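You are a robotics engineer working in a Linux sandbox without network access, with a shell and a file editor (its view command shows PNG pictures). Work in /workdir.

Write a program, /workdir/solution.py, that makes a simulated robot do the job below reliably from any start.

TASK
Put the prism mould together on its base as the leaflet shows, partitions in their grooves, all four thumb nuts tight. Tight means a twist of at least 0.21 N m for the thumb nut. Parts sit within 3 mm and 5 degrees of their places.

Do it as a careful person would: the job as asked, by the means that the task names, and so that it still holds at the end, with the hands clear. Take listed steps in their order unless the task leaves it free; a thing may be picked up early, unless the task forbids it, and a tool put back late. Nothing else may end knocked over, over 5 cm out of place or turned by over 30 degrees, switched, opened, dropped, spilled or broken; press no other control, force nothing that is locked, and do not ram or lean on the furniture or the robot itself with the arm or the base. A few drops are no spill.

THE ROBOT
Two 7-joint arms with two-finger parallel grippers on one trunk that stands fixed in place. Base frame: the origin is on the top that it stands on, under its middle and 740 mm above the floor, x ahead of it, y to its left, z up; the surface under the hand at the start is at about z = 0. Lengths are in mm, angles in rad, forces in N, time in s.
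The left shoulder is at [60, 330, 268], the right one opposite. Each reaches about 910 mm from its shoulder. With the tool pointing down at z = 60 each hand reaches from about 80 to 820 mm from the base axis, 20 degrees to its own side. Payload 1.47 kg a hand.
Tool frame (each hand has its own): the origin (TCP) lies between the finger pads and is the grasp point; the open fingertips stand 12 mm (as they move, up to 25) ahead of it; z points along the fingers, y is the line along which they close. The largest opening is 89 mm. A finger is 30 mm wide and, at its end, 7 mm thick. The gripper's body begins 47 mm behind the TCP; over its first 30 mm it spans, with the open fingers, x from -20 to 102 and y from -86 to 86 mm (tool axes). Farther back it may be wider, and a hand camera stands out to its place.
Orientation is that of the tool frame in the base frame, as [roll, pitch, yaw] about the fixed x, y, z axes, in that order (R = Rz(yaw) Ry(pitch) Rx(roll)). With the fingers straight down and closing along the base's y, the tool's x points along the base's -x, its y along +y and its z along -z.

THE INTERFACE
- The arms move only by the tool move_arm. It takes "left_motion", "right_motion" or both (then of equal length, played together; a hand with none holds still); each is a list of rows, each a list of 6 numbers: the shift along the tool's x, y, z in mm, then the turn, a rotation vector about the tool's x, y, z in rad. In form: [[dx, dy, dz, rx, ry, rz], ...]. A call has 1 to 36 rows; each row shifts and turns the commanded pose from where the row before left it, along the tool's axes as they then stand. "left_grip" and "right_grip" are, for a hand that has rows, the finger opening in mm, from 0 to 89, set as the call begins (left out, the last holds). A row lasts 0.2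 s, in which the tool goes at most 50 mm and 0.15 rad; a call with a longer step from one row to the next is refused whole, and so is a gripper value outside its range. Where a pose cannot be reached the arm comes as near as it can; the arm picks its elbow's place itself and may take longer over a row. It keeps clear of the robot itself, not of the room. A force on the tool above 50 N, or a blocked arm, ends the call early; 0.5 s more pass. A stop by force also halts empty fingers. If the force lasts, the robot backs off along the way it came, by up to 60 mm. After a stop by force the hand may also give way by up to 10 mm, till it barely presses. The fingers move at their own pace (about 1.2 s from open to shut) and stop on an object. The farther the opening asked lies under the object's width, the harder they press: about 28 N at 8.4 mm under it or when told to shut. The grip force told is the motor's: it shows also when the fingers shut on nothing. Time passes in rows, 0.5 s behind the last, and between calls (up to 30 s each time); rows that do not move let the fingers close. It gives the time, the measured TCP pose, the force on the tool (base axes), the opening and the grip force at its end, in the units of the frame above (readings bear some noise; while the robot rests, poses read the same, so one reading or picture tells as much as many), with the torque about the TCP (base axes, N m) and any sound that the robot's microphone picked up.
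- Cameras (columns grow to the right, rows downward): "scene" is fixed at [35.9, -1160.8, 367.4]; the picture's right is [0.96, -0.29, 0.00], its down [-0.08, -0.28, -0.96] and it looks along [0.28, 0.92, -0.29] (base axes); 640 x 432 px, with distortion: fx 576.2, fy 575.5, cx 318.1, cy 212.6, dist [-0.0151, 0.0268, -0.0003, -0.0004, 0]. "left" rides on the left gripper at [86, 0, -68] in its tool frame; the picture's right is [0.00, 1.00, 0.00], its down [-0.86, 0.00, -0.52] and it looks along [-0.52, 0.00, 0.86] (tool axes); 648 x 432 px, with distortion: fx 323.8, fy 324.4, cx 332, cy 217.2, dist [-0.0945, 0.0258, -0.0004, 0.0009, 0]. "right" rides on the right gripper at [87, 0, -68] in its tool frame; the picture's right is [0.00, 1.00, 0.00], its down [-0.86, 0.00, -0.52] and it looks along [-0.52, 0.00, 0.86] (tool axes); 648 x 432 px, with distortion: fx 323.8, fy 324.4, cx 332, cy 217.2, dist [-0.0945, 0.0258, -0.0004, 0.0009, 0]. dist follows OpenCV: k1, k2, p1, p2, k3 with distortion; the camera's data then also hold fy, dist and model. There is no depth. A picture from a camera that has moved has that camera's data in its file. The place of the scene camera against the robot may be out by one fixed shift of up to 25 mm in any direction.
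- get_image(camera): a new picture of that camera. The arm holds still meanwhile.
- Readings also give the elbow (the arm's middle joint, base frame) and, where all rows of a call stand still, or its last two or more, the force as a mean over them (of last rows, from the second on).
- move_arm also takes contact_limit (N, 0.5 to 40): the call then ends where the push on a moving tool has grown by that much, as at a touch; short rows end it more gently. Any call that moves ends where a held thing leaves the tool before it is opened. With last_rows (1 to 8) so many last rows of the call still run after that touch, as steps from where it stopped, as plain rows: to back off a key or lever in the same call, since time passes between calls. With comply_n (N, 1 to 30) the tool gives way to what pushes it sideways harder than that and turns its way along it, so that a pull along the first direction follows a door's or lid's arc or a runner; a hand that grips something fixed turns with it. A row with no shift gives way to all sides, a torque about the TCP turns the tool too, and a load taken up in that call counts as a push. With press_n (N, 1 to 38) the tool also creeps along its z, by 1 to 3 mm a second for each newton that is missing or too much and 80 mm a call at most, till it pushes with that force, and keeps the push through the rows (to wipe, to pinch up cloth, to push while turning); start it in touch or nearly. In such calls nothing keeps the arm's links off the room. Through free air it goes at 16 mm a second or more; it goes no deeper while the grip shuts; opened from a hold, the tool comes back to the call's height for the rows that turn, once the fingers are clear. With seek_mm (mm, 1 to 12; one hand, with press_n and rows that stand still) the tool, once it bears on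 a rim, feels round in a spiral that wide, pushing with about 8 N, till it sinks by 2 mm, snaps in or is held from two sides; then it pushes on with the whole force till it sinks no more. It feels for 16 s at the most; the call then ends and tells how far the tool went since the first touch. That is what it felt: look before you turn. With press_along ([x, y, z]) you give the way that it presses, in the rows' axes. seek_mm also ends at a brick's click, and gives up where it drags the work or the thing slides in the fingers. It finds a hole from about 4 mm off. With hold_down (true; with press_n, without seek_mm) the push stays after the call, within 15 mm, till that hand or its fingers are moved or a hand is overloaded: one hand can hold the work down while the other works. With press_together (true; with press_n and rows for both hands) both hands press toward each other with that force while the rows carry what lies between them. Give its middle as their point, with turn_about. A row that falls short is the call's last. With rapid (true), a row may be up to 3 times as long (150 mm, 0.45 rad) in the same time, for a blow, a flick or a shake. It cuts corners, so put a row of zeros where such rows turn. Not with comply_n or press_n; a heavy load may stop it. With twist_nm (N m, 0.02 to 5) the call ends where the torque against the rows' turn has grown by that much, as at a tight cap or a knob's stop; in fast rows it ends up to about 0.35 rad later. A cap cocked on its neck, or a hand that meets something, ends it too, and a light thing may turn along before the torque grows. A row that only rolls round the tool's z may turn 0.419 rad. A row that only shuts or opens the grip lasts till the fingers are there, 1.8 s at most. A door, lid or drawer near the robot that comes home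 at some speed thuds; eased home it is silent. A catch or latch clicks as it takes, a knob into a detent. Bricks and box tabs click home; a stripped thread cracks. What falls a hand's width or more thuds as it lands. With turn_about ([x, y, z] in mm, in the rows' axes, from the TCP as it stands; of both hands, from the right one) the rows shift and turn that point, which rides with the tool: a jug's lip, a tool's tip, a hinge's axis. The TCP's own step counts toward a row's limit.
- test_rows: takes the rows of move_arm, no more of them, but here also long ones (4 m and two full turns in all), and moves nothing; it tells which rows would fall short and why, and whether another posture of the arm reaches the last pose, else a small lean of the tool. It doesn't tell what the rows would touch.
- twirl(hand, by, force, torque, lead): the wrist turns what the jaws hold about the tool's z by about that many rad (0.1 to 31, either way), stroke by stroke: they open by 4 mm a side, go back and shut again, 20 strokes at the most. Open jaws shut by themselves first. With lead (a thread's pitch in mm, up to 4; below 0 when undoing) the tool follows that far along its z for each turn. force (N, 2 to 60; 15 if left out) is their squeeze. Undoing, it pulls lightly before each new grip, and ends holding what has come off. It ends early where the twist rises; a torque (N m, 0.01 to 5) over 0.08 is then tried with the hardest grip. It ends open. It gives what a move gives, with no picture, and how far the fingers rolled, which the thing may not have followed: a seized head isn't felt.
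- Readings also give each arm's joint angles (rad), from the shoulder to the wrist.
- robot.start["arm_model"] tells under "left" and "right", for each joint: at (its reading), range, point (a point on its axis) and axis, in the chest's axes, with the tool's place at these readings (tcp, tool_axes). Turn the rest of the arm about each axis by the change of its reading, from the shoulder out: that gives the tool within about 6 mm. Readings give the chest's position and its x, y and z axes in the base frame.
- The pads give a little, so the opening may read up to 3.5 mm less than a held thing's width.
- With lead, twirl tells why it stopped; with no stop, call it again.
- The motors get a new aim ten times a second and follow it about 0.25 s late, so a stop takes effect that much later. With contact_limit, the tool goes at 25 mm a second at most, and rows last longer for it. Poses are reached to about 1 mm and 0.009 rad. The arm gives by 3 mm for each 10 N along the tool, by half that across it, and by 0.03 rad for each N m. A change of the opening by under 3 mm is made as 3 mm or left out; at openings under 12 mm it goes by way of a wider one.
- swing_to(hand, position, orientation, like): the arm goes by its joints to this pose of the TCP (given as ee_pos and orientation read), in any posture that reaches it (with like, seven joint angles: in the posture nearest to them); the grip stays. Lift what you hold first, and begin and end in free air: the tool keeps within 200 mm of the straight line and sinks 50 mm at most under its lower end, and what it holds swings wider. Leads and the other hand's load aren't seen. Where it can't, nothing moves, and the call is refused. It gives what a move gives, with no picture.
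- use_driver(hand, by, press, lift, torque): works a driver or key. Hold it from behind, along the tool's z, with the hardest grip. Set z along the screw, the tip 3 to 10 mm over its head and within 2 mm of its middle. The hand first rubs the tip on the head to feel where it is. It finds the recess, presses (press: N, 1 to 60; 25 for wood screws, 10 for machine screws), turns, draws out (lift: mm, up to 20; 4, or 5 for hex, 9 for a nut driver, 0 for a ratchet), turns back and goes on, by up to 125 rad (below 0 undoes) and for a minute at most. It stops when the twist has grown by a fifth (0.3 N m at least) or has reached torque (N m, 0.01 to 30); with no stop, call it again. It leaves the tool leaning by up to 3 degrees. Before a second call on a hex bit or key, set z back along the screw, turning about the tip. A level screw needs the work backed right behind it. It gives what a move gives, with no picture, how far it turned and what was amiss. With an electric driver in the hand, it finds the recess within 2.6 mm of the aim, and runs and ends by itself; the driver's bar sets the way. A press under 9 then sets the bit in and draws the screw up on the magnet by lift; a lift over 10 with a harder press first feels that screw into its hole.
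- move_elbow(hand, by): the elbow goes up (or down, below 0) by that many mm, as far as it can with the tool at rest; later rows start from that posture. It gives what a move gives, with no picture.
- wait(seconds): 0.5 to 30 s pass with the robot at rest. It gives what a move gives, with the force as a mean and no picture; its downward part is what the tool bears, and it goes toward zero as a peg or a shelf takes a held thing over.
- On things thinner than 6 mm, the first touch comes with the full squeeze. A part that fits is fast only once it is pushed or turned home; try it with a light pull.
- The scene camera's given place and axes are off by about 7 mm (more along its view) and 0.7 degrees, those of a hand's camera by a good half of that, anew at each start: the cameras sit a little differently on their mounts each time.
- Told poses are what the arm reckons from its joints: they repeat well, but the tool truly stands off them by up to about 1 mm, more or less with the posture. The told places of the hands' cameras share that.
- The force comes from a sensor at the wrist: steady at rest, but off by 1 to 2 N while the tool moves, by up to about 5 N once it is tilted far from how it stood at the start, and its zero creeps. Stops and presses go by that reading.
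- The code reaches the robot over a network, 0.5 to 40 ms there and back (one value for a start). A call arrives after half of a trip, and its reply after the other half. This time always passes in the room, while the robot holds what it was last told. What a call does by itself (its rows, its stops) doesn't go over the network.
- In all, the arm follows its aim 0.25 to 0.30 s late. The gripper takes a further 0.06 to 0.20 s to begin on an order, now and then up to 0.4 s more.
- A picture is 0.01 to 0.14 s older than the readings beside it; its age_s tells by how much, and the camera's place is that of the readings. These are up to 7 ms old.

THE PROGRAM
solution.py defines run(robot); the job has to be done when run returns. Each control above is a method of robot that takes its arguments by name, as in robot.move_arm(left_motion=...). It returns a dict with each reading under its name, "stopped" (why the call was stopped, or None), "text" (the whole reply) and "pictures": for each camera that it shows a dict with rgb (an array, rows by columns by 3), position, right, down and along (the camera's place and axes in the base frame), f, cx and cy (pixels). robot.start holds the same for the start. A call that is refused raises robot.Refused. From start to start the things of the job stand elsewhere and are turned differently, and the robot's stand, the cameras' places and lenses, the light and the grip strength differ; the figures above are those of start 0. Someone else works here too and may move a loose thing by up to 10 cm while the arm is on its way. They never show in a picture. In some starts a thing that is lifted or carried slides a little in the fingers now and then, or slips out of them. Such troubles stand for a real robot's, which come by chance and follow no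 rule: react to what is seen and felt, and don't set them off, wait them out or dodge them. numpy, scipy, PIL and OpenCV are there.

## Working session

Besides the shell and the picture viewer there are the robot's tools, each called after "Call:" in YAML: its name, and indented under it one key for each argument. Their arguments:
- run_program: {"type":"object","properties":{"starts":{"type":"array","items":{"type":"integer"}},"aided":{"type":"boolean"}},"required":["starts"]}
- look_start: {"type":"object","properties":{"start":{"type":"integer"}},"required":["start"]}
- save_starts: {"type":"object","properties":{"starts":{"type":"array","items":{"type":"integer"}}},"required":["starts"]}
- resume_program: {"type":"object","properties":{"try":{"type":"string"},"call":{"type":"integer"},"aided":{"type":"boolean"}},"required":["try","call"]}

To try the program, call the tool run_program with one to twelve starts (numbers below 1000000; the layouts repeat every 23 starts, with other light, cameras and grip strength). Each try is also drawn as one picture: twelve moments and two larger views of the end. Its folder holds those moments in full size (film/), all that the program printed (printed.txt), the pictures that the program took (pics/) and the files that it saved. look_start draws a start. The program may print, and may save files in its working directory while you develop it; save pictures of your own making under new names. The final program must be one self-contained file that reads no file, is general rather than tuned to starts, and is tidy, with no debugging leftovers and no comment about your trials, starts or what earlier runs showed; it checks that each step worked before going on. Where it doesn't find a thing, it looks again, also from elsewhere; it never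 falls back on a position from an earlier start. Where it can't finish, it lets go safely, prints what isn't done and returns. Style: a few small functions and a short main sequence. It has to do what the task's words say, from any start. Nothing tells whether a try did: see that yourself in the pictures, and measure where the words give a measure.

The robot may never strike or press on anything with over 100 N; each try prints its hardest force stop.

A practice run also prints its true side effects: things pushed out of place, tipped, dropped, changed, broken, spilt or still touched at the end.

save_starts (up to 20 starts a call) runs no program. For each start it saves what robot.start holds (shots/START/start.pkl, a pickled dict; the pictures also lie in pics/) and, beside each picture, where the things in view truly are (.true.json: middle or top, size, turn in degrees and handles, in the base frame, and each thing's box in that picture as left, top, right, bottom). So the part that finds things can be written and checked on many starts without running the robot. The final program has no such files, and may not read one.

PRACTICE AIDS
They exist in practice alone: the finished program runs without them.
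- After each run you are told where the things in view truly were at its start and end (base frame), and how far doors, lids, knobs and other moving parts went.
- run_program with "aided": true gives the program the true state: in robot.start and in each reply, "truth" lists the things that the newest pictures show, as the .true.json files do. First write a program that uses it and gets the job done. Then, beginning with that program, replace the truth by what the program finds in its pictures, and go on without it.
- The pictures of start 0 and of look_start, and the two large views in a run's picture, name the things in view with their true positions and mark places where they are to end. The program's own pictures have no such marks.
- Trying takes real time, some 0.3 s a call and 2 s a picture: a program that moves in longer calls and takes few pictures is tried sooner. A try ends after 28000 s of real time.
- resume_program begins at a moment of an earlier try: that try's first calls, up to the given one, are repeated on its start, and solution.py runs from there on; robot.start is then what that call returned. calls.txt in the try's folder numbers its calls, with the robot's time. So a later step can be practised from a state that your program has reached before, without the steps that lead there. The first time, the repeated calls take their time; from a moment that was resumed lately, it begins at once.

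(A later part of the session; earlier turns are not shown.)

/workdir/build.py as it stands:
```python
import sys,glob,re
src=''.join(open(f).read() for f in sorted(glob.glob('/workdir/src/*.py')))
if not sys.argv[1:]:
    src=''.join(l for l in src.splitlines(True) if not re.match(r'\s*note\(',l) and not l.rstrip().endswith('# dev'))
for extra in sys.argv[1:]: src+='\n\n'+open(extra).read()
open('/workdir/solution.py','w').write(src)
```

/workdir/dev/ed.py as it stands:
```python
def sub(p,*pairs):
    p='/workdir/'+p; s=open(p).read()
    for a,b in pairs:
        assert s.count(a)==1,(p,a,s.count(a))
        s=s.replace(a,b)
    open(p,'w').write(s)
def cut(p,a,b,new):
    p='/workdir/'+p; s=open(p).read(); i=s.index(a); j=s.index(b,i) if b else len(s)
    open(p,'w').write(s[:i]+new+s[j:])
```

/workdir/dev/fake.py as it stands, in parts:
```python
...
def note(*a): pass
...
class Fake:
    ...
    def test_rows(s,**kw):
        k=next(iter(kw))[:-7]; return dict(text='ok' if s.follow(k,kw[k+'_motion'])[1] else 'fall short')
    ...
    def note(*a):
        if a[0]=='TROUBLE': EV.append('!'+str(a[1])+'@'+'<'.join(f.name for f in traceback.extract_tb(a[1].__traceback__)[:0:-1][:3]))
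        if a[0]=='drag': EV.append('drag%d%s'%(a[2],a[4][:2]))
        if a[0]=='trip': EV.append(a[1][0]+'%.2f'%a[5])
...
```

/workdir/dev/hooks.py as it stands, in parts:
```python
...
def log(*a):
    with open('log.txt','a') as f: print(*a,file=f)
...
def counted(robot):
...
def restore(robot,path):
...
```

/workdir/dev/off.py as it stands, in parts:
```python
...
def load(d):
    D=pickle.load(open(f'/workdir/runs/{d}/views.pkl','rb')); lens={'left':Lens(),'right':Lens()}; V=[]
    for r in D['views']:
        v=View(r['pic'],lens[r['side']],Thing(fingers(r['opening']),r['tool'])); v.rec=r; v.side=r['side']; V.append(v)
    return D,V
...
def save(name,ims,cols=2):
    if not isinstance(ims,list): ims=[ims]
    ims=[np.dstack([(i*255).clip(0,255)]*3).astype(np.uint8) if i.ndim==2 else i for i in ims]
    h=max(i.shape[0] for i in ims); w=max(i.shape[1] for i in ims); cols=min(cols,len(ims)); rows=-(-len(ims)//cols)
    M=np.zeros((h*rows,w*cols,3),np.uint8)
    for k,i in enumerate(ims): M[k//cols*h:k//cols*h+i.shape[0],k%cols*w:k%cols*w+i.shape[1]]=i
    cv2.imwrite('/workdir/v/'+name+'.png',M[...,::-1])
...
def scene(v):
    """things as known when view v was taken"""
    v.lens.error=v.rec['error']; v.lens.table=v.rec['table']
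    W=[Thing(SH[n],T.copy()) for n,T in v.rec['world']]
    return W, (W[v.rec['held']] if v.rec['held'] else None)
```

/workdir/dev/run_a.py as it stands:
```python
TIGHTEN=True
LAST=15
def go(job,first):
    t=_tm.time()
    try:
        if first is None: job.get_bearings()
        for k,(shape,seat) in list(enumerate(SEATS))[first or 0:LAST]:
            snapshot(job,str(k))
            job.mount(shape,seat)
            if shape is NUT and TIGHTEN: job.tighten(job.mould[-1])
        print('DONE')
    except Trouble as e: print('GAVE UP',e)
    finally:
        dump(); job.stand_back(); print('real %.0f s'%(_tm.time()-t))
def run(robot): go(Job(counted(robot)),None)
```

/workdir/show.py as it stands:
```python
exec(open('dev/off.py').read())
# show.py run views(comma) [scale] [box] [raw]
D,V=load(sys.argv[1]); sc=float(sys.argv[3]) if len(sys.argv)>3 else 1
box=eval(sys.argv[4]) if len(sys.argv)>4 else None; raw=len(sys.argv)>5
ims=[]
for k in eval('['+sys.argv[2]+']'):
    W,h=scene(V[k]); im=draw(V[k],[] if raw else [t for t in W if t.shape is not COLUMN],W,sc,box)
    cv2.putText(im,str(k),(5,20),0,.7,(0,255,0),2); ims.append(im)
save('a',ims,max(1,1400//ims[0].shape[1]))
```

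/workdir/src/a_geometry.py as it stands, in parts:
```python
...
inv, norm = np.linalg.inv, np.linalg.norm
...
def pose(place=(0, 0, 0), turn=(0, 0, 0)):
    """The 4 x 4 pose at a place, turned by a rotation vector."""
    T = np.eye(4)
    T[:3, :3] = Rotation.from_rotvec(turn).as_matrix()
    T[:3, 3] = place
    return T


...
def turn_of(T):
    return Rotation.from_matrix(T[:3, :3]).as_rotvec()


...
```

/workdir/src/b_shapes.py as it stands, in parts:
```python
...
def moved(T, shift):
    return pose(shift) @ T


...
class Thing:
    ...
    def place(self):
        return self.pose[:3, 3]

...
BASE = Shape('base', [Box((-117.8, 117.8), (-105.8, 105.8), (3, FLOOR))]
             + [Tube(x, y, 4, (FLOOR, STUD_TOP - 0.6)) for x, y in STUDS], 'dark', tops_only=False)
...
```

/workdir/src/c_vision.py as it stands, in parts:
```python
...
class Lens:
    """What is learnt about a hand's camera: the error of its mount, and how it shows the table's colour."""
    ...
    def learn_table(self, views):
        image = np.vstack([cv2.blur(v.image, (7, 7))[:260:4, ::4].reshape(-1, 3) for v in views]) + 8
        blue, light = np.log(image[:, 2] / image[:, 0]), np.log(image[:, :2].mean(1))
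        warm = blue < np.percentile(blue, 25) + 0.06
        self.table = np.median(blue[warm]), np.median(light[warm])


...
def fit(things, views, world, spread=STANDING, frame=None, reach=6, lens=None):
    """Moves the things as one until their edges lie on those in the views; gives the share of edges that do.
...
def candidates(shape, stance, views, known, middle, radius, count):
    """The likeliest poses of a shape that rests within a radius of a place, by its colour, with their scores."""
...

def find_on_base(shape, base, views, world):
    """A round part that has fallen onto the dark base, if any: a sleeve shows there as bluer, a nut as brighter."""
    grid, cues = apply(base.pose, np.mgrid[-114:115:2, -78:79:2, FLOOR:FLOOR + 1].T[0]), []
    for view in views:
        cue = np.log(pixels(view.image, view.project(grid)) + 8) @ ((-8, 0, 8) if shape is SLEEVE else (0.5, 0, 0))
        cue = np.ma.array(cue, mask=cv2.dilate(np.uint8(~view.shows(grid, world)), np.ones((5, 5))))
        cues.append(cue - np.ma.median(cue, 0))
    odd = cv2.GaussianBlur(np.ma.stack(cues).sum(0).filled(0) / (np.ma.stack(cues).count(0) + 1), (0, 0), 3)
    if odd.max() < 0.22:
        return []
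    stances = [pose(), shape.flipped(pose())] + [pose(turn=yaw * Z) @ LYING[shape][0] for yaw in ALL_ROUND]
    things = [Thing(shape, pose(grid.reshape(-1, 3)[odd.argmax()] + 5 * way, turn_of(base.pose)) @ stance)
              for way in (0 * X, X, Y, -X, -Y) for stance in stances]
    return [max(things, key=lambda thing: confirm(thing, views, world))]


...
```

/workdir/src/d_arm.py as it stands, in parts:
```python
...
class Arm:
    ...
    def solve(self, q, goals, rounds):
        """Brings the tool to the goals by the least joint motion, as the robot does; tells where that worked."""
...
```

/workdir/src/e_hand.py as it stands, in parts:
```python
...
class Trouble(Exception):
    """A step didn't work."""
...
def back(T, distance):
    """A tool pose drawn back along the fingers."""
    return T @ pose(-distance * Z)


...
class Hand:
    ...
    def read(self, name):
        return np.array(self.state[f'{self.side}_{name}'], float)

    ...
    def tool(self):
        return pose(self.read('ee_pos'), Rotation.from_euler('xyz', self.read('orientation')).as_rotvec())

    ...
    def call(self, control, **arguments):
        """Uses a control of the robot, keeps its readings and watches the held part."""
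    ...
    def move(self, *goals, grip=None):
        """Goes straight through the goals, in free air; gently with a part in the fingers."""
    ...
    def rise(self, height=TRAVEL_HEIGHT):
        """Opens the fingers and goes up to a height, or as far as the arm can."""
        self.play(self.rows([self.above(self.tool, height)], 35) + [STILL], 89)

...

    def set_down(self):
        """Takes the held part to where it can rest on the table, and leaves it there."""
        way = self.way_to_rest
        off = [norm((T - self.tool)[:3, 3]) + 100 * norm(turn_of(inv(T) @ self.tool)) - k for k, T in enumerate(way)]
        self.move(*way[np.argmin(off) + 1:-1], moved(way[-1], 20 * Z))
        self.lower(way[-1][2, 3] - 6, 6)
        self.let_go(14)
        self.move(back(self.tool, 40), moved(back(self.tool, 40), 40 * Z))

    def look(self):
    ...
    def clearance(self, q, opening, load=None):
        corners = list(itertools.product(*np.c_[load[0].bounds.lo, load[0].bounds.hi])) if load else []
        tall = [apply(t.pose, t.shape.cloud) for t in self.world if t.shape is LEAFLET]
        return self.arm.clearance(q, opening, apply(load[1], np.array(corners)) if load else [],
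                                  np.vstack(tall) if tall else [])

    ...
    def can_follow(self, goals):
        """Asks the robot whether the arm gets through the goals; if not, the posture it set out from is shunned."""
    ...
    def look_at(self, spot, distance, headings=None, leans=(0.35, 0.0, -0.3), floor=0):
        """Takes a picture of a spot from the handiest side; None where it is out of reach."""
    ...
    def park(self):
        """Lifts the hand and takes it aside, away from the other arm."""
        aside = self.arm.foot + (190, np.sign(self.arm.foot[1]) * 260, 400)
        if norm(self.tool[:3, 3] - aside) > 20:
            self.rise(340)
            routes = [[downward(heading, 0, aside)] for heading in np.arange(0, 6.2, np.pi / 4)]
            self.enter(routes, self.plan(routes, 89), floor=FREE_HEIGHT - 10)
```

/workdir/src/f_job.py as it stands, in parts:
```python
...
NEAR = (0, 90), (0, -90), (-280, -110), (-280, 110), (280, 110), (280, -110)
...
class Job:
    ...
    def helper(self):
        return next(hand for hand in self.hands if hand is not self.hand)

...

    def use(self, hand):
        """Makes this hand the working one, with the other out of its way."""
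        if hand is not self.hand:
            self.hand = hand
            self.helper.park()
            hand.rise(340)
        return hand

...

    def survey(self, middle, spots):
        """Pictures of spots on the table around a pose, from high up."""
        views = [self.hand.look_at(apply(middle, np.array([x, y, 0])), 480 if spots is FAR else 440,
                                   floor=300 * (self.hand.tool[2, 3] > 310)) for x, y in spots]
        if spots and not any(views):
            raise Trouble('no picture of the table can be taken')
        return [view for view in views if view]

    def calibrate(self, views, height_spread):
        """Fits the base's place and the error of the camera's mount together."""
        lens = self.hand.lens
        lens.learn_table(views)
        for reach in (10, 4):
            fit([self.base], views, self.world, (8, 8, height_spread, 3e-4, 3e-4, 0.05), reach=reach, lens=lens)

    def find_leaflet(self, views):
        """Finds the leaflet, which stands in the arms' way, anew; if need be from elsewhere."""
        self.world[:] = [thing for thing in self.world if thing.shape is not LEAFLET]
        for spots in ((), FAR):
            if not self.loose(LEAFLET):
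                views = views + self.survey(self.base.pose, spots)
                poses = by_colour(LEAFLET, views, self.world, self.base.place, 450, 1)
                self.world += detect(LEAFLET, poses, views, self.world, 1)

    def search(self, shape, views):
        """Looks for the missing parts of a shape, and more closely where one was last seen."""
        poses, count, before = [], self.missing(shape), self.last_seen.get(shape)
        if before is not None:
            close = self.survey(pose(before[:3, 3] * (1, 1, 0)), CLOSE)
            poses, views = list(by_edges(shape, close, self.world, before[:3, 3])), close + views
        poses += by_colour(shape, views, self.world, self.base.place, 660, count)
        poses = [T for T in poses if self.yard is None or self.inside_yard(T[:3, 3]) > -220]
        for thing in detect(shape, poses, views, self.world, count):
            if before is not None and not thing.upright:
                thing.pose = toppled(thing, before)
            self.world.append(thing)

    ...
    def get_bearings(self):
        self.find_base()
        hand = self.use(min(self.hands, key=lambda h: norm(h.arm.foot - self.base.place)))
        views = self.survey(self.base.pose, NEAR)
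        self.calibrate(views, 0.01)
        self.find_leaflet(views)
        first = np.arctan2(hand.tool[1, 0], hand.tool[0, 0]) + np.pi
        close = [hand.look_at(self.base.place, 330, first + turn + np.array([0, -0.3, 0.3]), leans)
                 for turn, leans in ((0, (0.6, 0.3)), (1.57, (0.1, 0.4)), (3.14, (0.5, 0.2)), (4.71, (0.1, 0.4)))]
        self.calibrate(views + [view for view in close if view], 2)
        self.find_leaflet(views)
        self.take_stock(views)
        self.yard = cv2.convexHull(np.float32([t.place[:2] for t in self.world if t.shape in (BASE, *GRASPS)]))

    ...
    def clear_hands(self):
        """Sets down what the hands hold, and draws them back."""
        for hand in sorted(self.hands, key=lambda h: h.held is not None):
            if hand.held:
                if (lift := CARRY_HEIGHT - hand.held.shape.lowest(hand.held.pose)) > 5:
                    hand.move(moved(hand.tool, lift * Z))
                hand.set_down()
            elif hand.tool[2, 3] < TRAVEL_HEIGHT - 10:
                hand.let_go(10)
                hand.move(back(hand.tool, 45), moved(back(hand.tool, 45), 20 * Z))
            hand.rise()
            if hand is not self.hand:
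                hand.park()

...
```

```bash
cd /workdir && sed -n '/snapshot 0 /,$p' runs/039_start231/log.txt | cut -c1-420 | head -24; tail -5 runs/039_start231/log.txt | cut -c1-400; python3 show.py 039_start227 0,1,2,8 1
```

```text
#### snapshot 0 call 38 clock 50.3
   swing right ok [-0.57  0.96  1.95  2.24 -0.64  1.78 -2.52] [220. -77. 210.] dev 0.02 dq 3.21 t 4.4
[v10 c41] test right hand would fall short: row 11 (row 11: the arm would meet the robot's body; short by 49.0 mm and 0.0 rad; another posture of the arm reaches the last pose)
   swing right ok [-1.24  0.68  1.92  2.1   0.84  0.49 -0.85] [517.   5. 441.] dev 0.04 dq 1.66 t 3.0
   swing right ok [-0.66  0.61  2.21  1.99  2.74 -1.46  0.48] [189. -93. 338.] dev 0.02 dq 1.95 t 3.0
   swing right ok [-0.15  0.73  1.65  2.07  2.53 -1.45  0.66] [215. -89. 210.] dev 0.03 dq 0.56 t 1.4
[v10 c45] trip end plate [ 206. -109.   -1.] [ 224. -370.   14.] lean -0.25 cost 22.82
[v11 c47] hover 0.99 D[0.67 0.39 0.44] r[-0.  -1.  -0.5]
[v11 c50] gripped 12.00 27.9 [ 0.6 -0.5  0.4] D[-0.91  0.71 -0.11] r[-1.3  0.8 -1.2]
[v12 c52] held 0.93 D[0.16 0.73 0.08] r[-1.3  0.6 -1.6] 0.78 12.00
[v13 c56] slide [np.float32(0.85), np.float32(0.81), np.float32(0.79), np.float32(0.77), np.float32(0.74)] D[-0.03 -0.17  0.1 ] r[-0.   0.1  0.2]
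[v13 c56] mould 0.93 D[-0.19 -0.06 -0.03] r[-0.  -0.  -0.1]
[v13 c59] aimed D[-0.08 -0.21 -0.2 ] r[-1.9  3.7  1.1] [ 0.3  0.6 -6.7] [-0.13  0.05  0.01]
[v13 c66] felt [ 0.31 -0.27  0.92] [ 2.  -0.8 -7. ] [-0.09  0.04 -0.02]
  c69 3 rows None | right hand out of reach, approached as far as the arm can: row 1 (row 1: the arm would meet the robot's body; short by 17.0 mm and 0.0 rad) [ 223.  -375.1   90. ] [-2.12  0.81  1.93  2.75  2.47 -0.88  1.99]
[v14 c70] TROUBLE the right hand was stopped on its way (out of reach) [ 223. -375.   90.] 127.30 
  c73 4 rows None | right hand out of reach, approached as far as the arm can: row 1 (row 1: the arm would meet the robot's body; short by 23.0 mm and 0.0 rad) [ 223.  -375.1   90. ] [-2.12  0.81  1.93  2.75  2.47 -0.88  1.99]
[v15 c74] TROUBLE the right hand was stopped on its way (out of reach) [ 223. -375.   90.] 129.90 
  c77 4 rows None | right hand out of reach, approached as far as the arm can: row 1 (row 1: the arm would meet the robot's body; short by 23.0 mm and 0.0 rad) [ 223.  -375.1   90. ] [-2.12  0.81  1.93  2.75  2.47 -0.88  1.99]
[v16 c78] TROUBLE the right hand was stopped on its way (out of reach) [ 223. -375.   90.] 132.50 
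  c81 4 rows None | right hand out of reach, approached as far as the arm can: row 1 (row 1: the arm would meet the robot's body; short by 23.0 mm and 0.0 rad) [ 223.  -375.1   90. ] [-2.12  0.81  1.93  2.75  2.47 -0.88  1.99]
[v17 c82] TROUBLE the right hand was stopped on its way (out of reach) [ 223. -375.   90.] 135.00 
  c85 4 rows None | right hand out of reach, approached as far as the arm can: row 1 (row 1: the arm would meet the robot's body; short by 23.0 mm and 0.0 rad) [ 223.  -375.1   90. ] [-2.12  0.81  1.93  2.75  2.47 -0.88  1.99]
[v18 c86] TROUBLE the right hand was stopped on its way (out of reach) [ 223. -375.   90.] 137.60 
  c145 4 rows None | right hand out of reach, approached as far as the arm can: row 1 (row 1: the arm would meet the robot's body; short by 23.0 mm and 0.0 rad) [ 223.  -375.1   90. ] [-2.12  0.81  1.93  2.75  2.47 -0.88  1.99]
[v33 c146] TROUBLE the right hand was stopped on its way (out of reach) [ 223. -375.   90.] 176.10 
  c149 4 rows None | right hand out of reach, approached as far as the arm can: row 1 (row 1: the arm would meet the robot's body; short by 23.0 mm and 0.0 rad) [ 223.  -375.1   90. ] [-2.12  0.81  1.93  2.75  2.47 -0.88  1.99]
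  c152 4 rows None | right hand out of reach, approached as far as the arm can: row 1 (row 1: the arm would meet the robot's body; short by 23.0 mm and 0.0 rad) [ 223.  -375.1   90. ] [-2.12  0.81  1.93  2.75  2.47 -0.88  1.99]
  c155 4 rows None | right hand out of reach, approached as far as the arm can: row 1 (row 1: the arm would meet the robot's body; short by 23.0 mm and 0.0 rad) [ 223.  -375.1   90. ] [-2.12  0.81  1.93  2.75  2.47 -0.88  1.99]
```

View /workdir/v/a.png

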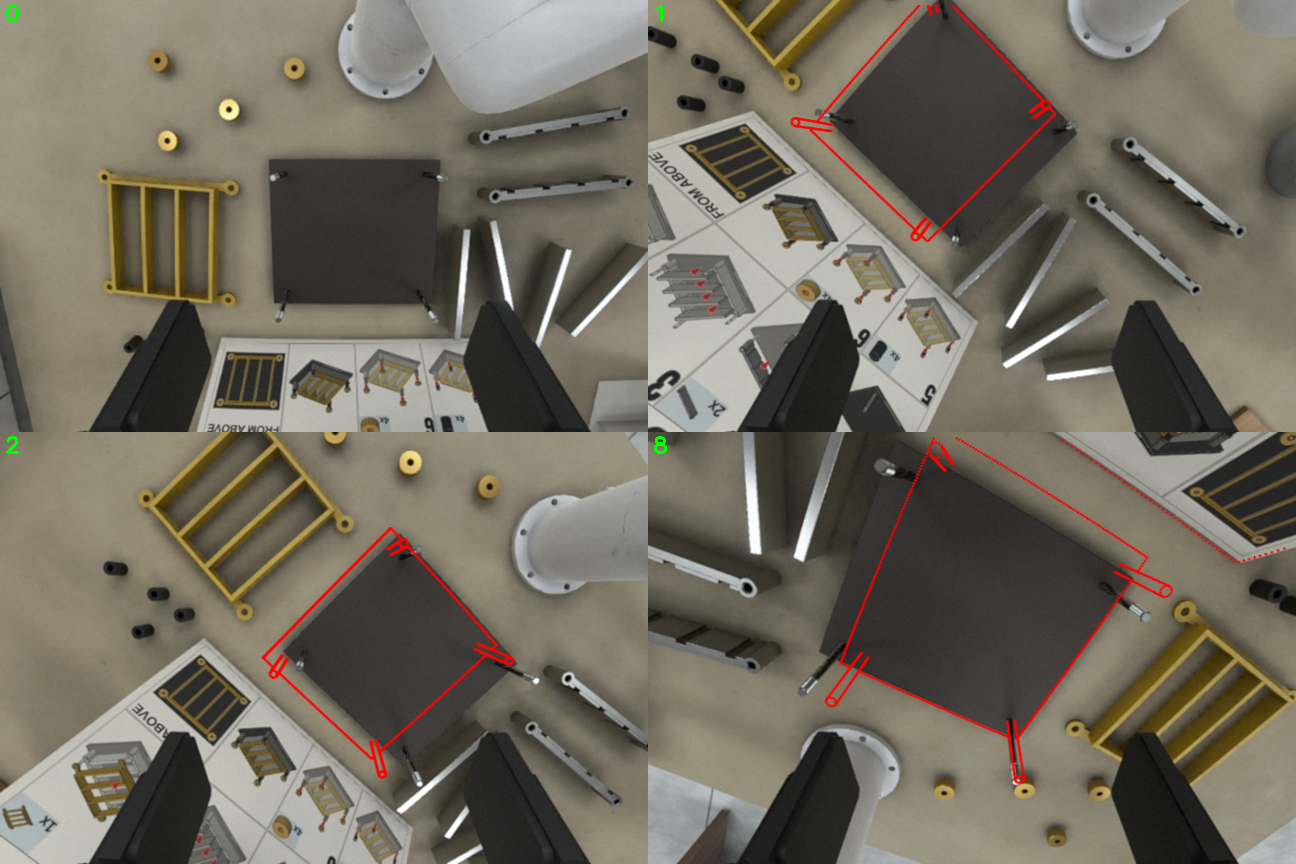

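```bash
cd /workdir && cat > dev/run_t.py <<'E'
def run(robot):
    job=restore(counted(robot),'/workdir/runs/039_start231/snap_0.pkl'); hand=job.hand
    def tests():
        q=hand.read('joint angles'); print('q',q,'elbow',hand.read('elbow'),'clear',hand.clearance(q[None],hand.opening),'open',hand.opening,hand.tool[:3,3],hand.tool[:3,0])
        for d in ((0,0,40),(10,0,40),(20,0,40),(40,0,40),(40,0,0),(0,0,-10)):
            rows=np.array(hand.rows([moved(hand.tool,d)],10)).tolist()
            q1=hand.arm.solve(q[None],moved(hand.tool,d)[None],6)[0]
            print('  ',d,hand.clearance(q1,hand.opening),robot.test_rows(right_motion=rows)['text'][:150])
    tests()
    for by in (-30,30,30,30):
        try: r=hand.call('move_elbow',hand='right',by=by); print(by,r['stopped'],[l for l in r['text'].split('\n') if not l.startswith(('left_','right_','chest','clock'))])
        except Trouble as e: print(e)
        tests()
E
python3 build.py dev/hooks.py dev/run_a.py dev/run_t.py; grep -h "meet the robot" runs/03[3-9]*/log.txt | cut -c1-30 | awk '{print ($3=="test")?"test":"move"}' | sort | uniq -c; grep "out of reach, appr" runs/03[3-9]*/log.txt | grep -v start231 | cut -c1-300
```

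```text
     25 move
      4 test
runs/033_start109/log.txt:  c161 10 rows None | right hand out of reach, approached as far as the arm can: row 8 (row 8: joint 1, 3, 7 at its end (1 is at the shoulder); short by 7.0 mm and 0.087 rad) [ 322.7 -338.7  163.7] [-3.06  0.38  3.06  2.57 -0.06  1.25  3.06]
runs/033_start109/log.txt:  c162 3 rows None | right hand out of reach, approached as far as the arm can: row 1 (row 1: joint 1, 3, 7 at its end (1 is at the shoulder); short by 4.0 mm and 0.052 rad) [ 322.8 -338.8  163.7] [-3.06  0.38  3.06  2.57 -0.06  1.25  3.06]
runs/033_start109/log.txt:  c165 36 rows None | right hand out of reach, approached as far as the arm can: row 1 (row 1: joint 1, 3, 7 at its end (1 is at the shoulder); short by 4.0 mm and 0.052 rad) [ 322.7 -338.7  165. ] [-3.06  0.38  3.06  2.57 -0.06  1.25  3.06]
runs/036_start266/log.txt:  c1049 5 rows None | left hand out of reach, approached as far as the arm can: row 4 (row 4: the arm is stretched; short by 20.0 mm and 0.0 rad) [624.8   4.3 320.7] [ 0.38  0.93  0.65  0.43 -0.54  1.84 -0.81]
runs/038_start210/log.txt:  c1219 4 rows None | right hand out of reach, approached as far as the arm can: row 3 (row 3: joint 5, 6 at its end (1 is at the shoulder); short by 31.0 mm and 0.0 rad) [  40.9 -679.6  179.5] [ 0.54 -1.32 -1.95  1.43  3.06 -1.65  1.19]
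runs/039_start223/log.txt:  c221 10 rows None | right hand out of reach, approached as far as the arm can: row 5 (row 5: joint 3, 5 at its end (1 is at the shoulder); short by 1.0 mm and 0.052 rad) [ 319.4 -334.4  162.7] [-2.98 -0.15  3.05  2.16  3.06 -1.12 -0.2 ]
runs/039_start225/log.txt:  c335 8 rows stopped in row 8 (right hand): the force on the tool changed by as much as was asked; the commanded pose now lies on the row's line, as far along as the tool got | right hand out of reach, approached as far as the arm can: row 8 (row 8: the arm would meet the 
runs/039_start228/log.txt:  c332 8 rows None | right hand out of reach, approached as far as the arm can: row 7 (row 7: the arm would meet the robot's body; short by 5.0 mm and 0.0 rad) [ 223.8 -467.    97.5] [-2.61  1.95  1.94  2.93 -1.28  2.02  2.42]
```

Call:
resume_program:
  try: "runs/039_start231"
  call: 70

```text
start 231: the program ran to its end; ended at 133 s after 35 calls; force stops 0; side effects: none; picture: runs/040_start231/film.png
truly, at the start (base frame, mm): grooved end plate middle [117.0, -117.0, 20.0], turned -96.0 degrees; grooved end plate middle [206.0, -109.0, 20.0], turned 65.0 degrees; mould partition middle [360.0, -14.0, 20.0], turned -94.0 degrees; mould partition middle [372.0, -85.0, 20.0], turned -100.0 degrees; mould partition middle [381.0, -141.0, 20.0], turned -89.0 degrees; mould partition middle [376.0, -184.0, 20.0], turned -92.0 degrees; filling hopper middle [324.0, -665.0, 13.0], turned -95.0 degrees; spacer sleeve middle [481.0, -607.0, 13.0], turned -87.0 degrees; spacer sleeve middle [506.0, -682.0, 13.0], turned -95.0 degrees; spacer sleeve middle [481.0, -749.0, 13.0], turned -90.0 degrees; spacer sleeve middle [539.0, -596.0, 13.0], turned -65.0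 degrees; thumb nut middle [137.0, -503.0, 8.0], turned -127.0 degrees; thumb nut middle [79.0, -515.0, 8.0], turned -121.0 degrees; thumb nut middle [175.0, -665.0, 8.0], turned -111.0 degrees; thumb nut middle [70.0, -625.0, 8.0], turned -118.0 degrees; tie bolt middle [480.0, 293.0, 98.0], turned -90.0 degrees
truly, at the end (base frame, mm): grooved end plate middle [117.0, -117.0, 20.0], turned -96.0 degrees; grooved end plate middle [223.0, -370.0, 35.0], turned -90.0 degrees; mould partition middle [360.0, -14.0, 20.0], turned -94.0 degrees; mould partition middle [372.0, -85.0, 20.0], turned -100.0 degrees; mould partition middle [381.0, -141.0, 20.0], turned -89.0 degrees; mould partition middle [376.0, -184.0, 20.0], turned -92.0 degrees; filling hopper middle [324.0, -665.0, 13.0], turned -95.0 degrees; spacer sleeve middle [481.0, -607.0, 13.0], turned -87.0 degrees; spacer sleeve middle [506.0, -682.0, 13.0], turned -95.0 degrees; spacer sleeve middle [481.0, -749.0, 13.0], turned -90.0 degrees; spacer sleeve middle [539.0, -596.0, 13.0], turned -65.0 degrees; thumb nut middle [137.0, -503.0, 8.0], turned -127.0 degrees; mould base middle [310.0, -370.0, 51.0], turned -90.0 degrees; leaflet middle [579.0, -350.0, 133.0], turned -90.0 degrees; tie bolt middle [360.0, 293.0, 98.0], turned -90.0 degrees; tie bolt middle [420.0, 293.0, 98.0], turned -90.0 degrees
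, 40) [9.08] right hand would fall short: row 1, 2, 3, 4, 5 (row 1: the arm would meet the robot's body; short by 5.0 mm and 0.0 rad; another posture of the arm re
   (20, 0, 40) [18.01] every row is in reach
   (40, 0, 40) [36.25] every row is in reach
   (40, 0, 0) [46.09] every row is in reach
   (0, 0, -10) [17.59] every row is in reach
30 None []
q [-2.12  0.81  1.93  2.75  2.47 -0.89  1.99] elbow [  -2.8 -527.   482. ] clear [12.88] open 88.8 [ 222.8 -375.3   90. ] [-0.01  0.97  0.25]
   (0, 0, 40) [0.82] right hand would fall short: row 1, 2, 3, 4, 5 (row 1: the arm would meet the robot's body; short by 8.0 mm and 0.0 rad; another posture of the arm re
   (10, 0, 40) [9.44] right hand would fall short: row 1, 2, 3, 4, 5 (row 1: the arm would meet the robot's body; short by 8.0 mm and 0.0 rad; another posture of the arm re
   (20, 0, 40) [18.21] every row is in reach
   (40, 0, 40) [36.17] every row is in reach
   (40, 0, 0) [45.83] every row is in reach
   (0, 0, -10) [17.57] every row is in reach
30 None ['right hand out of reach, approached as far as the arm can: row 1']
q [-2.12  0.82  1.93  2.75  2.47 -0.89  1.99] elbow [  -2.8 -527.   482. ] clear [12.89] open 88.8 [ 222.9 -375.2   90. ] [-0.01  0.97  0.25]
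   (0, 0, 40) [0.97] right hand would fall short: row 1, 2, 3, 4, 5 (row 1: the arm would meet the robot's body; short by 8.0 mm and 0.0 rad; another posture of the arm re
   (10, 0, 40) [9.6] right hand would fall short: row 1, 2, 3, 4, 5 (row 1: the arm would meet the robot's body; short by 8.0 mm and 0.0 rad; another posture of the arm re
   (20, 0, 40) [18.37] every row is in reach
   (40, 0, 40) [36.34] every row is in reach
   (40, 0, 0) [46.] every row is in reach
   (0, 0, -10) [17.72] every row is in reach
30 None ['right hand out of reach, approached as far as the arm can: row 1']
q [-2.12  0.82  1.93  2.75  2.47 -0.89  1.99] elbow [  -2.8 -527.   482. ] clear [12.89] open 88.8 [ 222.9 -375.2   90. ] [-0.01  0.97  0.25]
   (0, 0, 40) [0.97] right hand would fall short: row 1, 2, 3, 4, 5 (row 1: the arm would meet the robot's body; short by 8.0 mm and 0.0 rad; another posture of the arm re
   (10, 0, 40) [9.6] right hand would fall short: row 1, 2, 3, 4, 5 (row 1: the arm would meet the robot's body; short by 8.0 mm and 0.0 rad; another posture of the arm re
   (20, 0, 40) [18.37] every row is in reach
   (40, 0, 40) [36.34] every row is in reach
   (40, 0, 0) [46.] every row is in reach
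   (0, 0, -10) [17.72] every row is in reach
```

```bash
cd /workdir && ls runs/036_start211/pics | head -8; cat runs/036_start211/pics/$(ls runs/036_start211/pics | grep json | sed -n 4p) | head -c 700; ls -d runs/*/pics | wc -l
```

```text
16ls: cannot access 'runs/036_start211/pics': No such file or directory
ls: cannot access 'runs/036_start211/pics': No such file or directory
cat: runs/036_start211/pics/: No such file or directory
```

```bash
cd /workdir && python3 - <<'E'
exec(open('dev/ed.py').read())
sub('src/e_hand.py',
('''    def set_down(self):''','''    def back_off(self):
        """Draws the open fingers back and up; where the arm can't go straight, also away from its column or to it."""
        T = back(self.tool, 45)
        out = (T[:3, 3] - self.arm.foot) * (1, 1, 0)
        for further in (0, 25, -25, 60, -60):
            way = [moved(T, further * out / norm(out) + rise * Z) for rise in (0, 30)]
            if self.can_follow(way):
                self.move(*way)
                return

    def set_down(self):'''),
("        self.move(back(self.tool, 40), moved(back(self.tool, 40), 40 * Z))\n","        self.back_off()\n"))
sub('src/f_job.py',
("                hand.move(back(hand.tool, 45), moved(back(hand.tool, 45), 20 * Z))\n","                hand.back_off()\n"))
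E
cat > t41.py <<'E'
exec(open('dev/off.py').read())
for d in sys.argv[1:]:
    D,V=load(d[5:]); v=V[0]; W,h=scene(v); v.lens.learn_table([v]); out=[]
    for score,T in candidates(BASE,pose(),[v],W,np.array([265,-373,0.]),400,2):
        g=[Thing(BASE,T@pose((x,y,0),yaw*Z)) for yaw in (0,np.pi/2) for x in (0,-12,12) for y in (0,-12,12)]
        s=np.array([fit([b],[v],W,(8,8,4,3e-4,3e-4,.05),reach=8) for b in g])
        out.append('%.2f %s first %.2f best %.2f %.2f'%(score,g[s.argmax()].place.round(),s[0],s[:9].max(),s[9:].max()))
    W,h=scene(V[12]); base=[t for t in W if t.shape is BASE][0]
    print(d,out,np.array([fit([Thing(BASE,base.pose)],[x],W[:4],(1,1,.1,3e-4,3e-4,.002),reach=3) for x in V[:11]]))
E
python3 t41.py runs/039_*
```

```text
runs/039_start222 ['0.78 [ 306. -373.    4.] first 0.78 best 0.78 0.54', '0.47 [370. -83.  -6.] first 0.21 best 0.27 0.25'] [0.87 0.91 0.81 0.91 0.89 0.93 0.96 0.91 0.87 0.84 0.86]
runs/039_start223 ['0.78 [ 305. -368.   -1.] first 0.79 best 0.79 0.41', '0.45 [390. -82. -13.] first 0.18 best 0.21 0.23'] [0.87 0.8  0.76 0.94 0.88 0.87 0.88 0.82 0.78 0.8  0.84]
runs/039_start224 ['0.79 [ 312. -372.   -3.] first 0.86 best 0.86 0.57', '0.46 [ 317. -246.   -5.] first 0.21 best 0.21 0.21'] [0.92 0.9  0.84 0.93 0.92 0.93 0.97 0.9  0.91 0.86 0.88]
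runs/039_start225 ['0.90 [ 305. -373.   -1.] first 0.85 best 0.86 0.58', '0.44 [352. -82. -10.] first 0.16 best 0.22 0.23'] [0.93 0.91 0.89 0.94 0.97 0.93 0.97 0.95 0.86 0.92 0.9 ]
runs/039_start226 ['0.73 [ 307. -374.    2.] first 0.76 best 0.76 0.50', '0.39 [ 310. -112.    1.] first 0.22 best 0.25 0.23'] [0.82 0.82 0.73 0.86 0.9  0.81 0.93 0.85 0.85 0.78 0.78]
runs/039_start227 ['0.68 [ 316. -369.    8.] first 0.58 best 0.58 0.85', '0.44 [ 317. -267.    5.] first 0.17 best 0.18 0.19'] [0.44 0.34 0.52 0.44 0.21 0.35 0.38 0.39 0.39 0.37 0.38]
runs/039_start228 ['0.81 [ 307. -373.    3.] first 0.79 best 0.80 0.53', '0.44 [ 339. -236.    4.] first 0.15 best 0.21 0.20'] [0.82 0.84 0.8  0.87 0.86 0.92 0.96 0.91 0.86 0.82 0.77]
runs/039_start229 ['0.95 [ 306. -375.   -8.] first 0.80 best 0.80 0.42', '0.50 [ 364. -141.   -1.] first 0.21 best 0.26 0.35'] [0.93 0.85 0.8  0.94 0.87 0.86 0.94 0.89 0.79 0.84 0.85]
runs/039_start230 ['0.77 [ 313. -319.   -6.] first 0.89 best 0.89 0.54', '0.45 [356. -51.  -5.] first 0.34 best 0.37 0.37'] [0.94 0.9  0.88 0.93 0.97 0.93 0.97 0.88 0.91 0.93 0.9 ]
runs/039_start231 ['0.87 [ 306. -369.    9.] first 0.84 best 0.84 0.54', '0.51 [380. -99.   3.] first 0.17 best 0.18 0.19'] [0.83 0.9  0.86 0.94 0.92 0.93 0.98 0.85 0.91 0.88 0.94]
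runs/039_start232 ['0.69 [ 310. -322.    3.] first 0.86 best 0.86 0.51', '0.46 [355. -43.  20.] first 0.31 best 0.33 0.37'] [0.88 0.89 0.85 0.94 0.93 0.98 0.98 0.93 0.84 0.83 0.89]
runs/039_start289 ['0.41 [296.  32.   2.] first 0.40 best 0.40 0.45', '0.28 [ 431. -201.    9.] first 0.33 best 0.41 0.36'] [0.8  0.81 0.88 0.96 0.89 0.84 0.88 0.83 0.83 0.85 0.45]
```

Call:
save_starts:
  starts: [400,401,402,403,404,405,406,407,408,409,410,411,412,413,414,415,416,417,418,419]

```text
shots/400: start.pkl, pics/000_scene.true.json, pics/000_right.true.json, pics/000_left.true.json
shots/401: start.pkl, pics/000_scene.true.json, pics/000_right.true.json, pics/000_left.true.json
shots/402: start.pkl, pics/000_scene.true.json, pics/000_right.true.json, pics/000_left.true.json
shots/403: start.pkl, pics/000_scene.true.json, pics/000_right.true.json, pics/000_left.true.json
shots/404: start.pkl, pics/000_scene.true.json, pics/000_right.true.json, pics/000_left.true.json
shots/405: start.pkl, pics/000_scene.true.json, pics/000_right.true.json, pics/000_left.true.json
shots/406: start.pkl, pics/000_scene.true.json, pics/000_right.true.json, pics/000_left.true.json
shots/407: start.pkl, pics/000_scene.true.json, pics/000_right.true.json, pics/000_left.true.json
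shots/408: start.pkl, pics/000_scene.true.json, pics/000_right.true.json, pics/000_left.true.json
shots/409: start.pkl, pics/000_scene.true.json, pics/000_right.true.json, pics/000_left.true.json
shots/410: start.pkl, pics/000_scene.true.json, pics/000_right.true.json, pics/000_left.true.json
shots/411: start.pkl, pics/000_scene.true.json, pics/000_right.true.json, pics/000_left.true.json
shots/412: start.pkl, pics/000_scene.true.json, pics/000_right.true.json, pics/000_left.true.json
shots/413: start.pkl, pics/000_scene.true.json, pics/000_right.true.json, pics/000_left.true.json
shots/414: start.pkl, pics/000_scene.true.json, pics/000_right.true.json, pics/000_left.true.json
shots/415: start.pkl, pics/000_scene.true.json, pics/000_right.true.json, pics/000_left.true.json
shots/416: start.pkl, pics/000_scene.true.json, pics/000_right.true.json, pics/000_left.true.json
shots/417: start.pkl, pics/000_scene.true.json, pics/000_right.true.json, pics/000_left.true.json
shots/418: start.pkl, pics/000_scene.true.json, pics/000_right.true.json, pics/000_left.true.json
shots/419: start.pkl, pics/000_scene.true.json, pics/000_right.true.json, pics/000_left.true.json
```

```bash
cd /workdir && python3 - <<'E'
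exec(open('dev/ed.py').read())
sub('src/c_vision.py',
('''def find_on_base(shape''','''def see_base(view, spot, world):
    """The base, if the view shows it near a spot. It is nearly square, so it is tried both ways round."""
    guesses = [Thing(BASE, T @ pose((x, y, 0), yaw * Z))
               for score, T in candidates(BASE, pose(), [view], world, spot, 400, 2) if score > 0.5
               for yaw, x, y in itertools.product((0, np.pi / 2), (0, -12, 12), (0, -12, 12))]
    shares = [fit([guess], [view], world, (8, 8, 4, 3e-4, 3e-4, 0.05), reach=8) for guess in guesses]
    note('base', np.array(shares))
    if max(shares, default=0) < 0.5:
        return None
    best = guesses[np.argmax(shares)]
    return Thing(BASE, pose(best.place * (1, 1, 0), turn_of(best.pose) * Z))


def find_on_base(shape'''))
cut('src/f_job.py',"    def use(self, hand):","    def survey(self",'''    def use_hand_near(self, place):
        """Makes the nearer hand the working one, with the other out of its way."""
        hand = min(self.hands, key=lambda h: norm(h.arm.foot - place))
        if hand is not self.hand:
            self.hand = hand
            self.helper.park()
            hand.rise(340)

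''')
cut('src/f_job.py',"    def calibrate(self","    def find_leaflet(self",'''    def calibrate(self, views, height_spread):
        """Fits the base's place and the error of the camera's mount together; tells whether the views agree."""
        lens, spread = self.hand.lens, (8, 8, height_spread, 3e-4, 3e-4, 0.05)
        lens.learn_table(views)
        shares = [fit([self.base], views, self.world, spread, reach=reach, lens=lens) for reach in (10, 4)]
        note('calibrate', np.array(shares), self.base.place, turn_of(self.base.pose), pose(), lens.error)
        return shares[-1] > 0.55

    def find_base(self):
        """Looks over the table, first between the hands, until the base is found; gives pictures all around it."""
        first = sum(hand.tool[:3, 3] for hand in self.hands) / 2 * (1, 1, 0)
        spots = [np.array([x, y, 0.0]) for x in (300, 600) for y in (-600, -300, 0, 300, 600)]
        for spot in [first] + sorted(spots, key=lambda s: norm(s - first)):
            self.use_hand_near(spot)
            if view := self.hand.look_at(spot, 470, floor=300):
                self.hand.lens.learn_table([view])
                self.base = see_base(view, spot, self.world)
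            if view and self.base:
                self.use_hand_near(self.base.place)
                views = self.survey(self.base.pose, NEAR)
                if self.calibrate(views, 0.01):
                    self.world.append(self.base)
                    self.mould.append(self.base)
                    return views
                self.hand.lens = Lens()
        raise Trouble('the base was not found')

''')
sub('src/f_job.py',
('''        self.find_base()
        hand = self.use(min(self.hands, key=lambda h: norm(h.arm.foot - self.base.place)))
        views = self.survey(self.base.pose, NEAR)
        self.calibrate(views, 0.01)
''','''        """Finds the base, the leaflet and the parts, and learns the camera's errors on the base."""
        views = self.find_base()
        hand = self.hand
'''))
E
grep -n "\.use(" src/*.py dev/*.py | head; cat > t42.py <<'E'
import glob,pickle,numpy as np,cv2,os
np.set_printoptions(precision=2,suppress=True,linewidth=200)
R=[]
for d in glob.glob('shots/*/start.pkl'):
    n=int(d.split('/')[1]); S=pickle.load(open(d,'rb')); im=S['pictures']['right']['rgb'].astype(np.float32)
    g=im.mean(2); m=np.median(im[:260].reshape(-1,3),0); grain=np.median(np.abs(g-cv2.medianBlur(g,3))[:260]+0)
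    grain=np.median(np.abs(g[2:]-g[:-2])); a=np.abs(cv2.Sobel(cv2.GaussianBlur(g,(0,0),.5),-1,1,0)); b=np.abs(cv2.Sobel(cv2.GaussianBlur(g,(0,0),2),-1,1,0))
    L=S['pictures']['left']['rgb'].astype(np.float32); ml=np.median(L[:260].reshape(-1,3),0)
    R.append((n,n%23,m.mean(),np.log(m[2]/m[0]),grain,np.percentile(a,99.8)/np.percentile(b,99.8),(g>250).mean(),ml.mean(),np.log(ml[2]/ml[0])))
R=np.array(sorted(R)); np.save('light.npy',R); print(len(R))
for k,name in enumerate('light blue grain sharp clip Llight Lblue'.split()):
    o=np.argsort(R[:,k+2]); print(name,'med %.2f'%np.median(R[:,k+2]),[(int(R[i,0]),round(float(R[i,k+2]),2)) for i in np.r_[o[:5],o[-5:]]])
print(R[R[:,0]==227])
E
```

```text
dev/run_survey.py:5:        job.use(min(job.hands,key=lambda h:norm(h.arm.foot-job.base.place)))
```

Call:
save_starts:
  starts: [227,420,421,422,423,424,425,426,427,428,429,430,431,432,433,434,435,436,437,438]

```text
shots/227: start.pkl, pics/000_scene.true.json, pics/000_right.true.json, pics/000_left.true.json
shots/420: start.pkl, pics/000_scene.true.json, pics/000_right.true.json, pics/000_left.true.json
shots/421: start.pkl, pics/000_scene.true.json, pics/000_right.true.json, pics/000_left.true.json
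shots/422: start.pkl, pics/000_scene.true.json, pics/000_right.true.json, pics/000_left.true.json
shots/423: start.pkl, pics/000_scene.true.json, pics/000_right.true.json, pics/000_left.true.json
shots/424: start.pkl, pics/000_scene.true.json, pics/000_right.true.json, pics/000_left.true.json
shots/425: start.pkl, pics/000_scene.true.json, pics/000_right.true.json, pics/000_left.true.json
shots/426: start.pkl, pics/000_scene.true.json, pics/000_right.true.json, pics/000_left.true.json
start 427: the simulator could not run this start; take another
shots/428: start.pkl, pics/000_scene.true.json, pics/000_right.true.json, pics/000_left.true.json
shots/429: start.pkl, pics/000_scene.true.json, pics/000_right.true.json, pics/000_left.true.json
shots/430: start.pkl, pics/000_scene.true.json, pics/000_right.true.json, pics/000_left.true.json
shots/431: start.pkl, pics/000_scene.true.json, pics/000_right.true.json, pics/000_left.true.json
shots/432: start.pkl, pics/000_scene.true.json, pics/000_right.true.json, pics/000_left.true.json
shots/433: start.pkl, pics/000_scene.true.json, pics/000_right.true.json, pics/000_left.true.json
shots/434: start.pkl, pics/000_scene.true.json, pics/000_right.true.json, pics/000_left.true.json
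shots/435: start.pkl, pics/000_scene.true.json, pics/000_right.true.json, pics/000_left.true.json
shots/436: start.pkl, pics/000_scene.true.json, pics/000_right.true.json, pics/000_left.true.json
shots/437: start.pkl, pics/000_scene.true.json, pics/000_right.true.json, pics/000_left.true.json
shots/438: start.pkl, pics/000_scene.true.json, pics/000_right.true.json, pics/000_left.true.json
```

Call:
save_starts:
  starts: [439,440,441,442,443,444,445,446,447,448,449,450,451,452,453,454,455,456,457,458]

```text
shots/439: start.pkl, pics/000_scene.true.json, pics/000_right.true.json, pics/000_left.true.json
shots/440: start.pkl, pics/000_scene.true.json, pics/000_right.true.json, pics/000_left.true.json
shots/441: start.pkl, pics/000_scene.true.json, pics/000_right.true.json, pics/000_left.true.json
shots/442: start.pkl, pics/000_scene.true.json, pics/000_right.true.json, pics/000_left.true.json
shots/443: start.pkl, pics/000_scene.true.json, pics/000_right.true.json, pics/000_left.true.json
shots/444: start.pkl, pics/000_scene.true.json, pics/000_right.true.json, pics/000_left.true.json
shots/445: start.pkl, pics/000_scene.true.json, pics/000_right.true.json, pics/000_left.true.json
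shots/446: start.pkl, pics/000_scene.true.json, pics/000_right.true.json, pics/000_left.true.json
shots/447: start.pkl, pics/000_scene.true.json, pics/000_right.true.json, pics/000_left.true.json
shots/448: start.pkl, pics/000_scene.true.json, pics/000_right.true.json, pics/000_left.true.json
shots/449: start.pkl, pics/000_scene.true.json, pics/000_right.true.json, pics/000_left.true.json
shots/450: start.pkl, pics/000_scene.true.json, pics/000_right.true.json, pics/000_left.true.json
shots/451: start.pkl, pics/000_scene.true.json, pics/000_right.true.json, pics/000_left.true.json
shots/452: start.pkl, pics/000_scene.true.json, pics/000_right.true.json, pics/000_left.true.json
shots/453: start.pkl, pics/000_scene.true.json, pics/000_right.true.json, pics/000_left.true.json
shots/454: start.pkl, pics/000_scene.true.json, pics/000_right.true.json, pics/000_left.true.json
shots/455: start.pkl, pics/000_scene.true.json, pics/000_right.true.json, pics/000_left.true.json
shots/456: start.pkl, pics/000_scene.true.json, pics/000_right.true.json, pics/000_left.true.json
shots/457: start.pkl, pics/000_scene.true.json, pics/000_right.true.json, pics/000_left.true.json
shots/458: start.pkl, pics/000_scene.true.json, pics/000_right.true.json, pics/000_left.true.json
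```

Call:
save_starts:
  starts: [459,460,461,462,463,464,465,466,467,468,469,470,471,472,473,474,475,476,477,478]

```text
shots/459: start.pkl, pics/000_scene.true.json, pics/000_right.true.json, pics/000_left.true.json
shots/460: start.pkl, pics/000_scene.true.json, pics/000_right.true.json, pics/000_left.true.json
shots/461: start.pkl, pics/000_scene.true.json, pics/000_right.true.json, pics/000_left.true.json
shots/462: start.pkl, pics/000_scene.true.json, pics/000_right.true.json, pics/000_left.true.json
shots/463: start.pkl, pics/000_scene.true.json, pics/000_right.true.json, pics/000_left.true.json
shots/464: start.pkl, pics/000_scene.true.json, pics/000_right.true.json, pics/000_left.true.json
shots/465: start.pkl, pics/000_scene.true.json, pics/000_right.true.json, pics/000_left.true.json
shots/466: start.pkl, pics/000_scene.true.json, pics/000_right.true.json, pics/000_left.true.json
shots/467: start.pkl, pics/000_scene.true.json, pics/000_right.true.json, pics/000_left.true.json
shots/468: start.pkl, pics/000_scene.true.json, pics/000_right.true.json, pics/000_left.true.json
shots/469: start.pkl, pics/000_scene.true.json, pics/000_right.true.json, pics/000_left.true.json
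shots/470: start.pkl, pics/000_scene.true.json, pics/000_right.true.json, pics/000_left.true.json
shots/471: start.pkl, pics/000_scene.true.json, pics/000_right.true.json, pics/000_left.true.json
shots/472: start.pkl, pics/000_scene.true.json, pics/000_right.true.json, pics/000_left.true.json
shots/473: start.pkl, pics/000_scene.true.json, pics/000_right.true.json, pics/000_left.true.json
shots/474: start.pkl, pics/000_scene.true.json, pics/000_right.true.json, pics/000_left.true.json
shots/475: start.pkl, pics/000_scene.true.json, pics/000_right.true.json, pics/000_left.true.json
shots/476: start.pkl, pics/000_scene.true.json, pics/000_right.true.json, pics/000_left.true.json
shots/477: start.pkl, pics/000_scene.true.json, pics/000_right.true.json, pics/000_left.true.json
shots/478: start.pkl, pics/000_scene.true.json, pics/000_right.true.json, pics/000_left.true.json
```

Call:
save_starts:
  starts: [479,480,481,482,483,484,485,486,487,488,489,490,491,492,493,494,495,496,497,498]

```text
shots/479: start.pkl, pics/000_scene.true.json, pics/000_right.true.json, pics/000_left.true.json
shots/480: start.pkl, pics/000_scene.true.json, pics/000_right.true.json, pics/000_left.true.json
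shots/481: start.pkl, pics/000_scene.true.json, pics/000_right.true.json, pics/000_left.true.json
shots/482: start.pkl, pics/000_scene.true.json, pics/000_right.true.json, pics/000_left.true.json
shots/483: start.pkl, pics/000_scene.true.json, pics/000_right.true.json, pics/000_left.true.json
shots/484: start.pkl, pics/000_scene.true.json, pics/000_right.true.json, pics/000_left.true.json
shots/485: start.pkl, pics/000_scene.true.json, pics/000_right.true.json, pics/000_left.true.json
shots/486: start.pkl, pics/000_scene.true.json, pics/000_right.true.json, pics/000_left.true.json
shots/487: start.pkl, pics/000_scene.true.json, pics/000_right.true.json, pics/000_left.true.json
shots/488: start.pkl, pics/000_scene.true.json, pics/000_right.true.json, pics/000_left.true.json
shots/489: start.pkl, pics/000_scene.true.json, pics/000_right.true.json, pics/000_left.true.json
shots/490: start.pkl, pics/000_scene.true.json, pics/000_right.true.json, pics/000_left.true.json
shots/491: start.pkl, pics/000_scene.true.json, pics/000_right.true.json, pics/000_left.true.json
shots/492: start.pkl, pics/000_scene.true.json, pics/000_right.true.json, pics/000_left.true.json
shots/493: start.pkl, pics/000_scene.true.json, pics/000_right.true.json, pics/000_left.true.json
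shots/494: start.pkl, pics/000_scene.true.json, pics/000_right.true.json, pics/000_left.true.json
shots/495: start.pkl, pics/000_scene.true.json, pics/000_right.true.json, pics/000_left.true.json
shots/496: start.pkl, pics/000_scene.true.json, pics/000_right.true.json, pics/000_left.true.json
shots/497: start.pkl, pics/000_scene.true.json, pics/000_right.true.json, pics/000_left.true.json
shots/498: start.pkl, pics/000_scene.true.json, pics/000_right.true.json, pics/000_left.true.json
```

```bash
cd /workdir && python3 t42.py && python3 - <<'E'
import cv2,numpy as np
ims=[]
for n in [227]+list(range(400,499)):
    im=cv2.resize(cv2.imread(f'/workdir/shots/{n}/pics/000_right.png'),(140,93),interpolation=cv2.INTER_AREA); cv2.putText(im,str(n),(50,88),0,.45,(0,255,0),1); ims.append(im)
cv2.imwrite('/workdir/v/a.png',np.vstack([np.hstack(ims[k:k+10]) for k in range(0,100,10)]))
E
```

```text
122
light med 140.33 [(472, 100.33), (481, 111.33), (404, 112.67), (497, 114.33), (227, 122.0), (2, 163.0), (435, 166.67), (447, 168.0), (434, 169.67), (401, 170.0)]
blue med -0.22 [(403, -0.43), (11, -0.35), (484, -0.33), (478, -0.31), (401, -0.3), (492, -0.12), (498, -0.11), (12, -0.11), (423, -0.11), (18, -0.11)]
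grain med 1.67 [(0, 1.0), (8, 1.0), (422, 1.0), (411, 1.0), (430, 1.0), (495, 2.67), (416, 3.0), (467, 3.0), (483, 3.0), (473, 3.33)]
sharp med 1.96 [(3, 1.66), (487, 1.67), (476, 1.7), (18, 1.72), (11, 1.72), (448, 2.33), (429, 2.34), (404, 2.35), (450, 2.43), (473, 2.5)]
clip med 0.00 [(0, 0.0), (1, 0.0), (2, 0.0), (3, 0.0), (7, 0.0), (447, 0.0), (498, 0.0), (450, 0.0), (473, 0.0), (420, 0.01)]
Llight med 115.67 [(478, 86.0), (486, 87.67), (485, 88.0), (489, 94.33), (446, 94.67), (438, 139.67), (464, 140.67), (437, 147.67), (13, 159.67), (473, 165.0)]
Lblue med -0.24 [(17, -0.5), (476, -0.41), (451, -0.38), (435, -0.34), (417, -0.34), (400, -0.13), (462, -0.12), (434, -0.11), (421, -0.11), (5, -0.09)]
[[227.    20.   122.    -0.2    1.33   1.85   0.   103.33  -0.23]][ WARN:0@0.332] global loadsave.cpp:275 findDecoder imread_('/workdir/shots/427/pics/000_right.png'): can't open/read file: check file path/integrity
Traceback (most recent call last):
  File "<stdin>", line 4, in <module>
cv2.error: OpenCV(4.12.0) /io/opencv/modules/imgproc/src/resize.cpp:4208: error: (-215:Assertion failed) !ssize.empty() in function 'resize'
```

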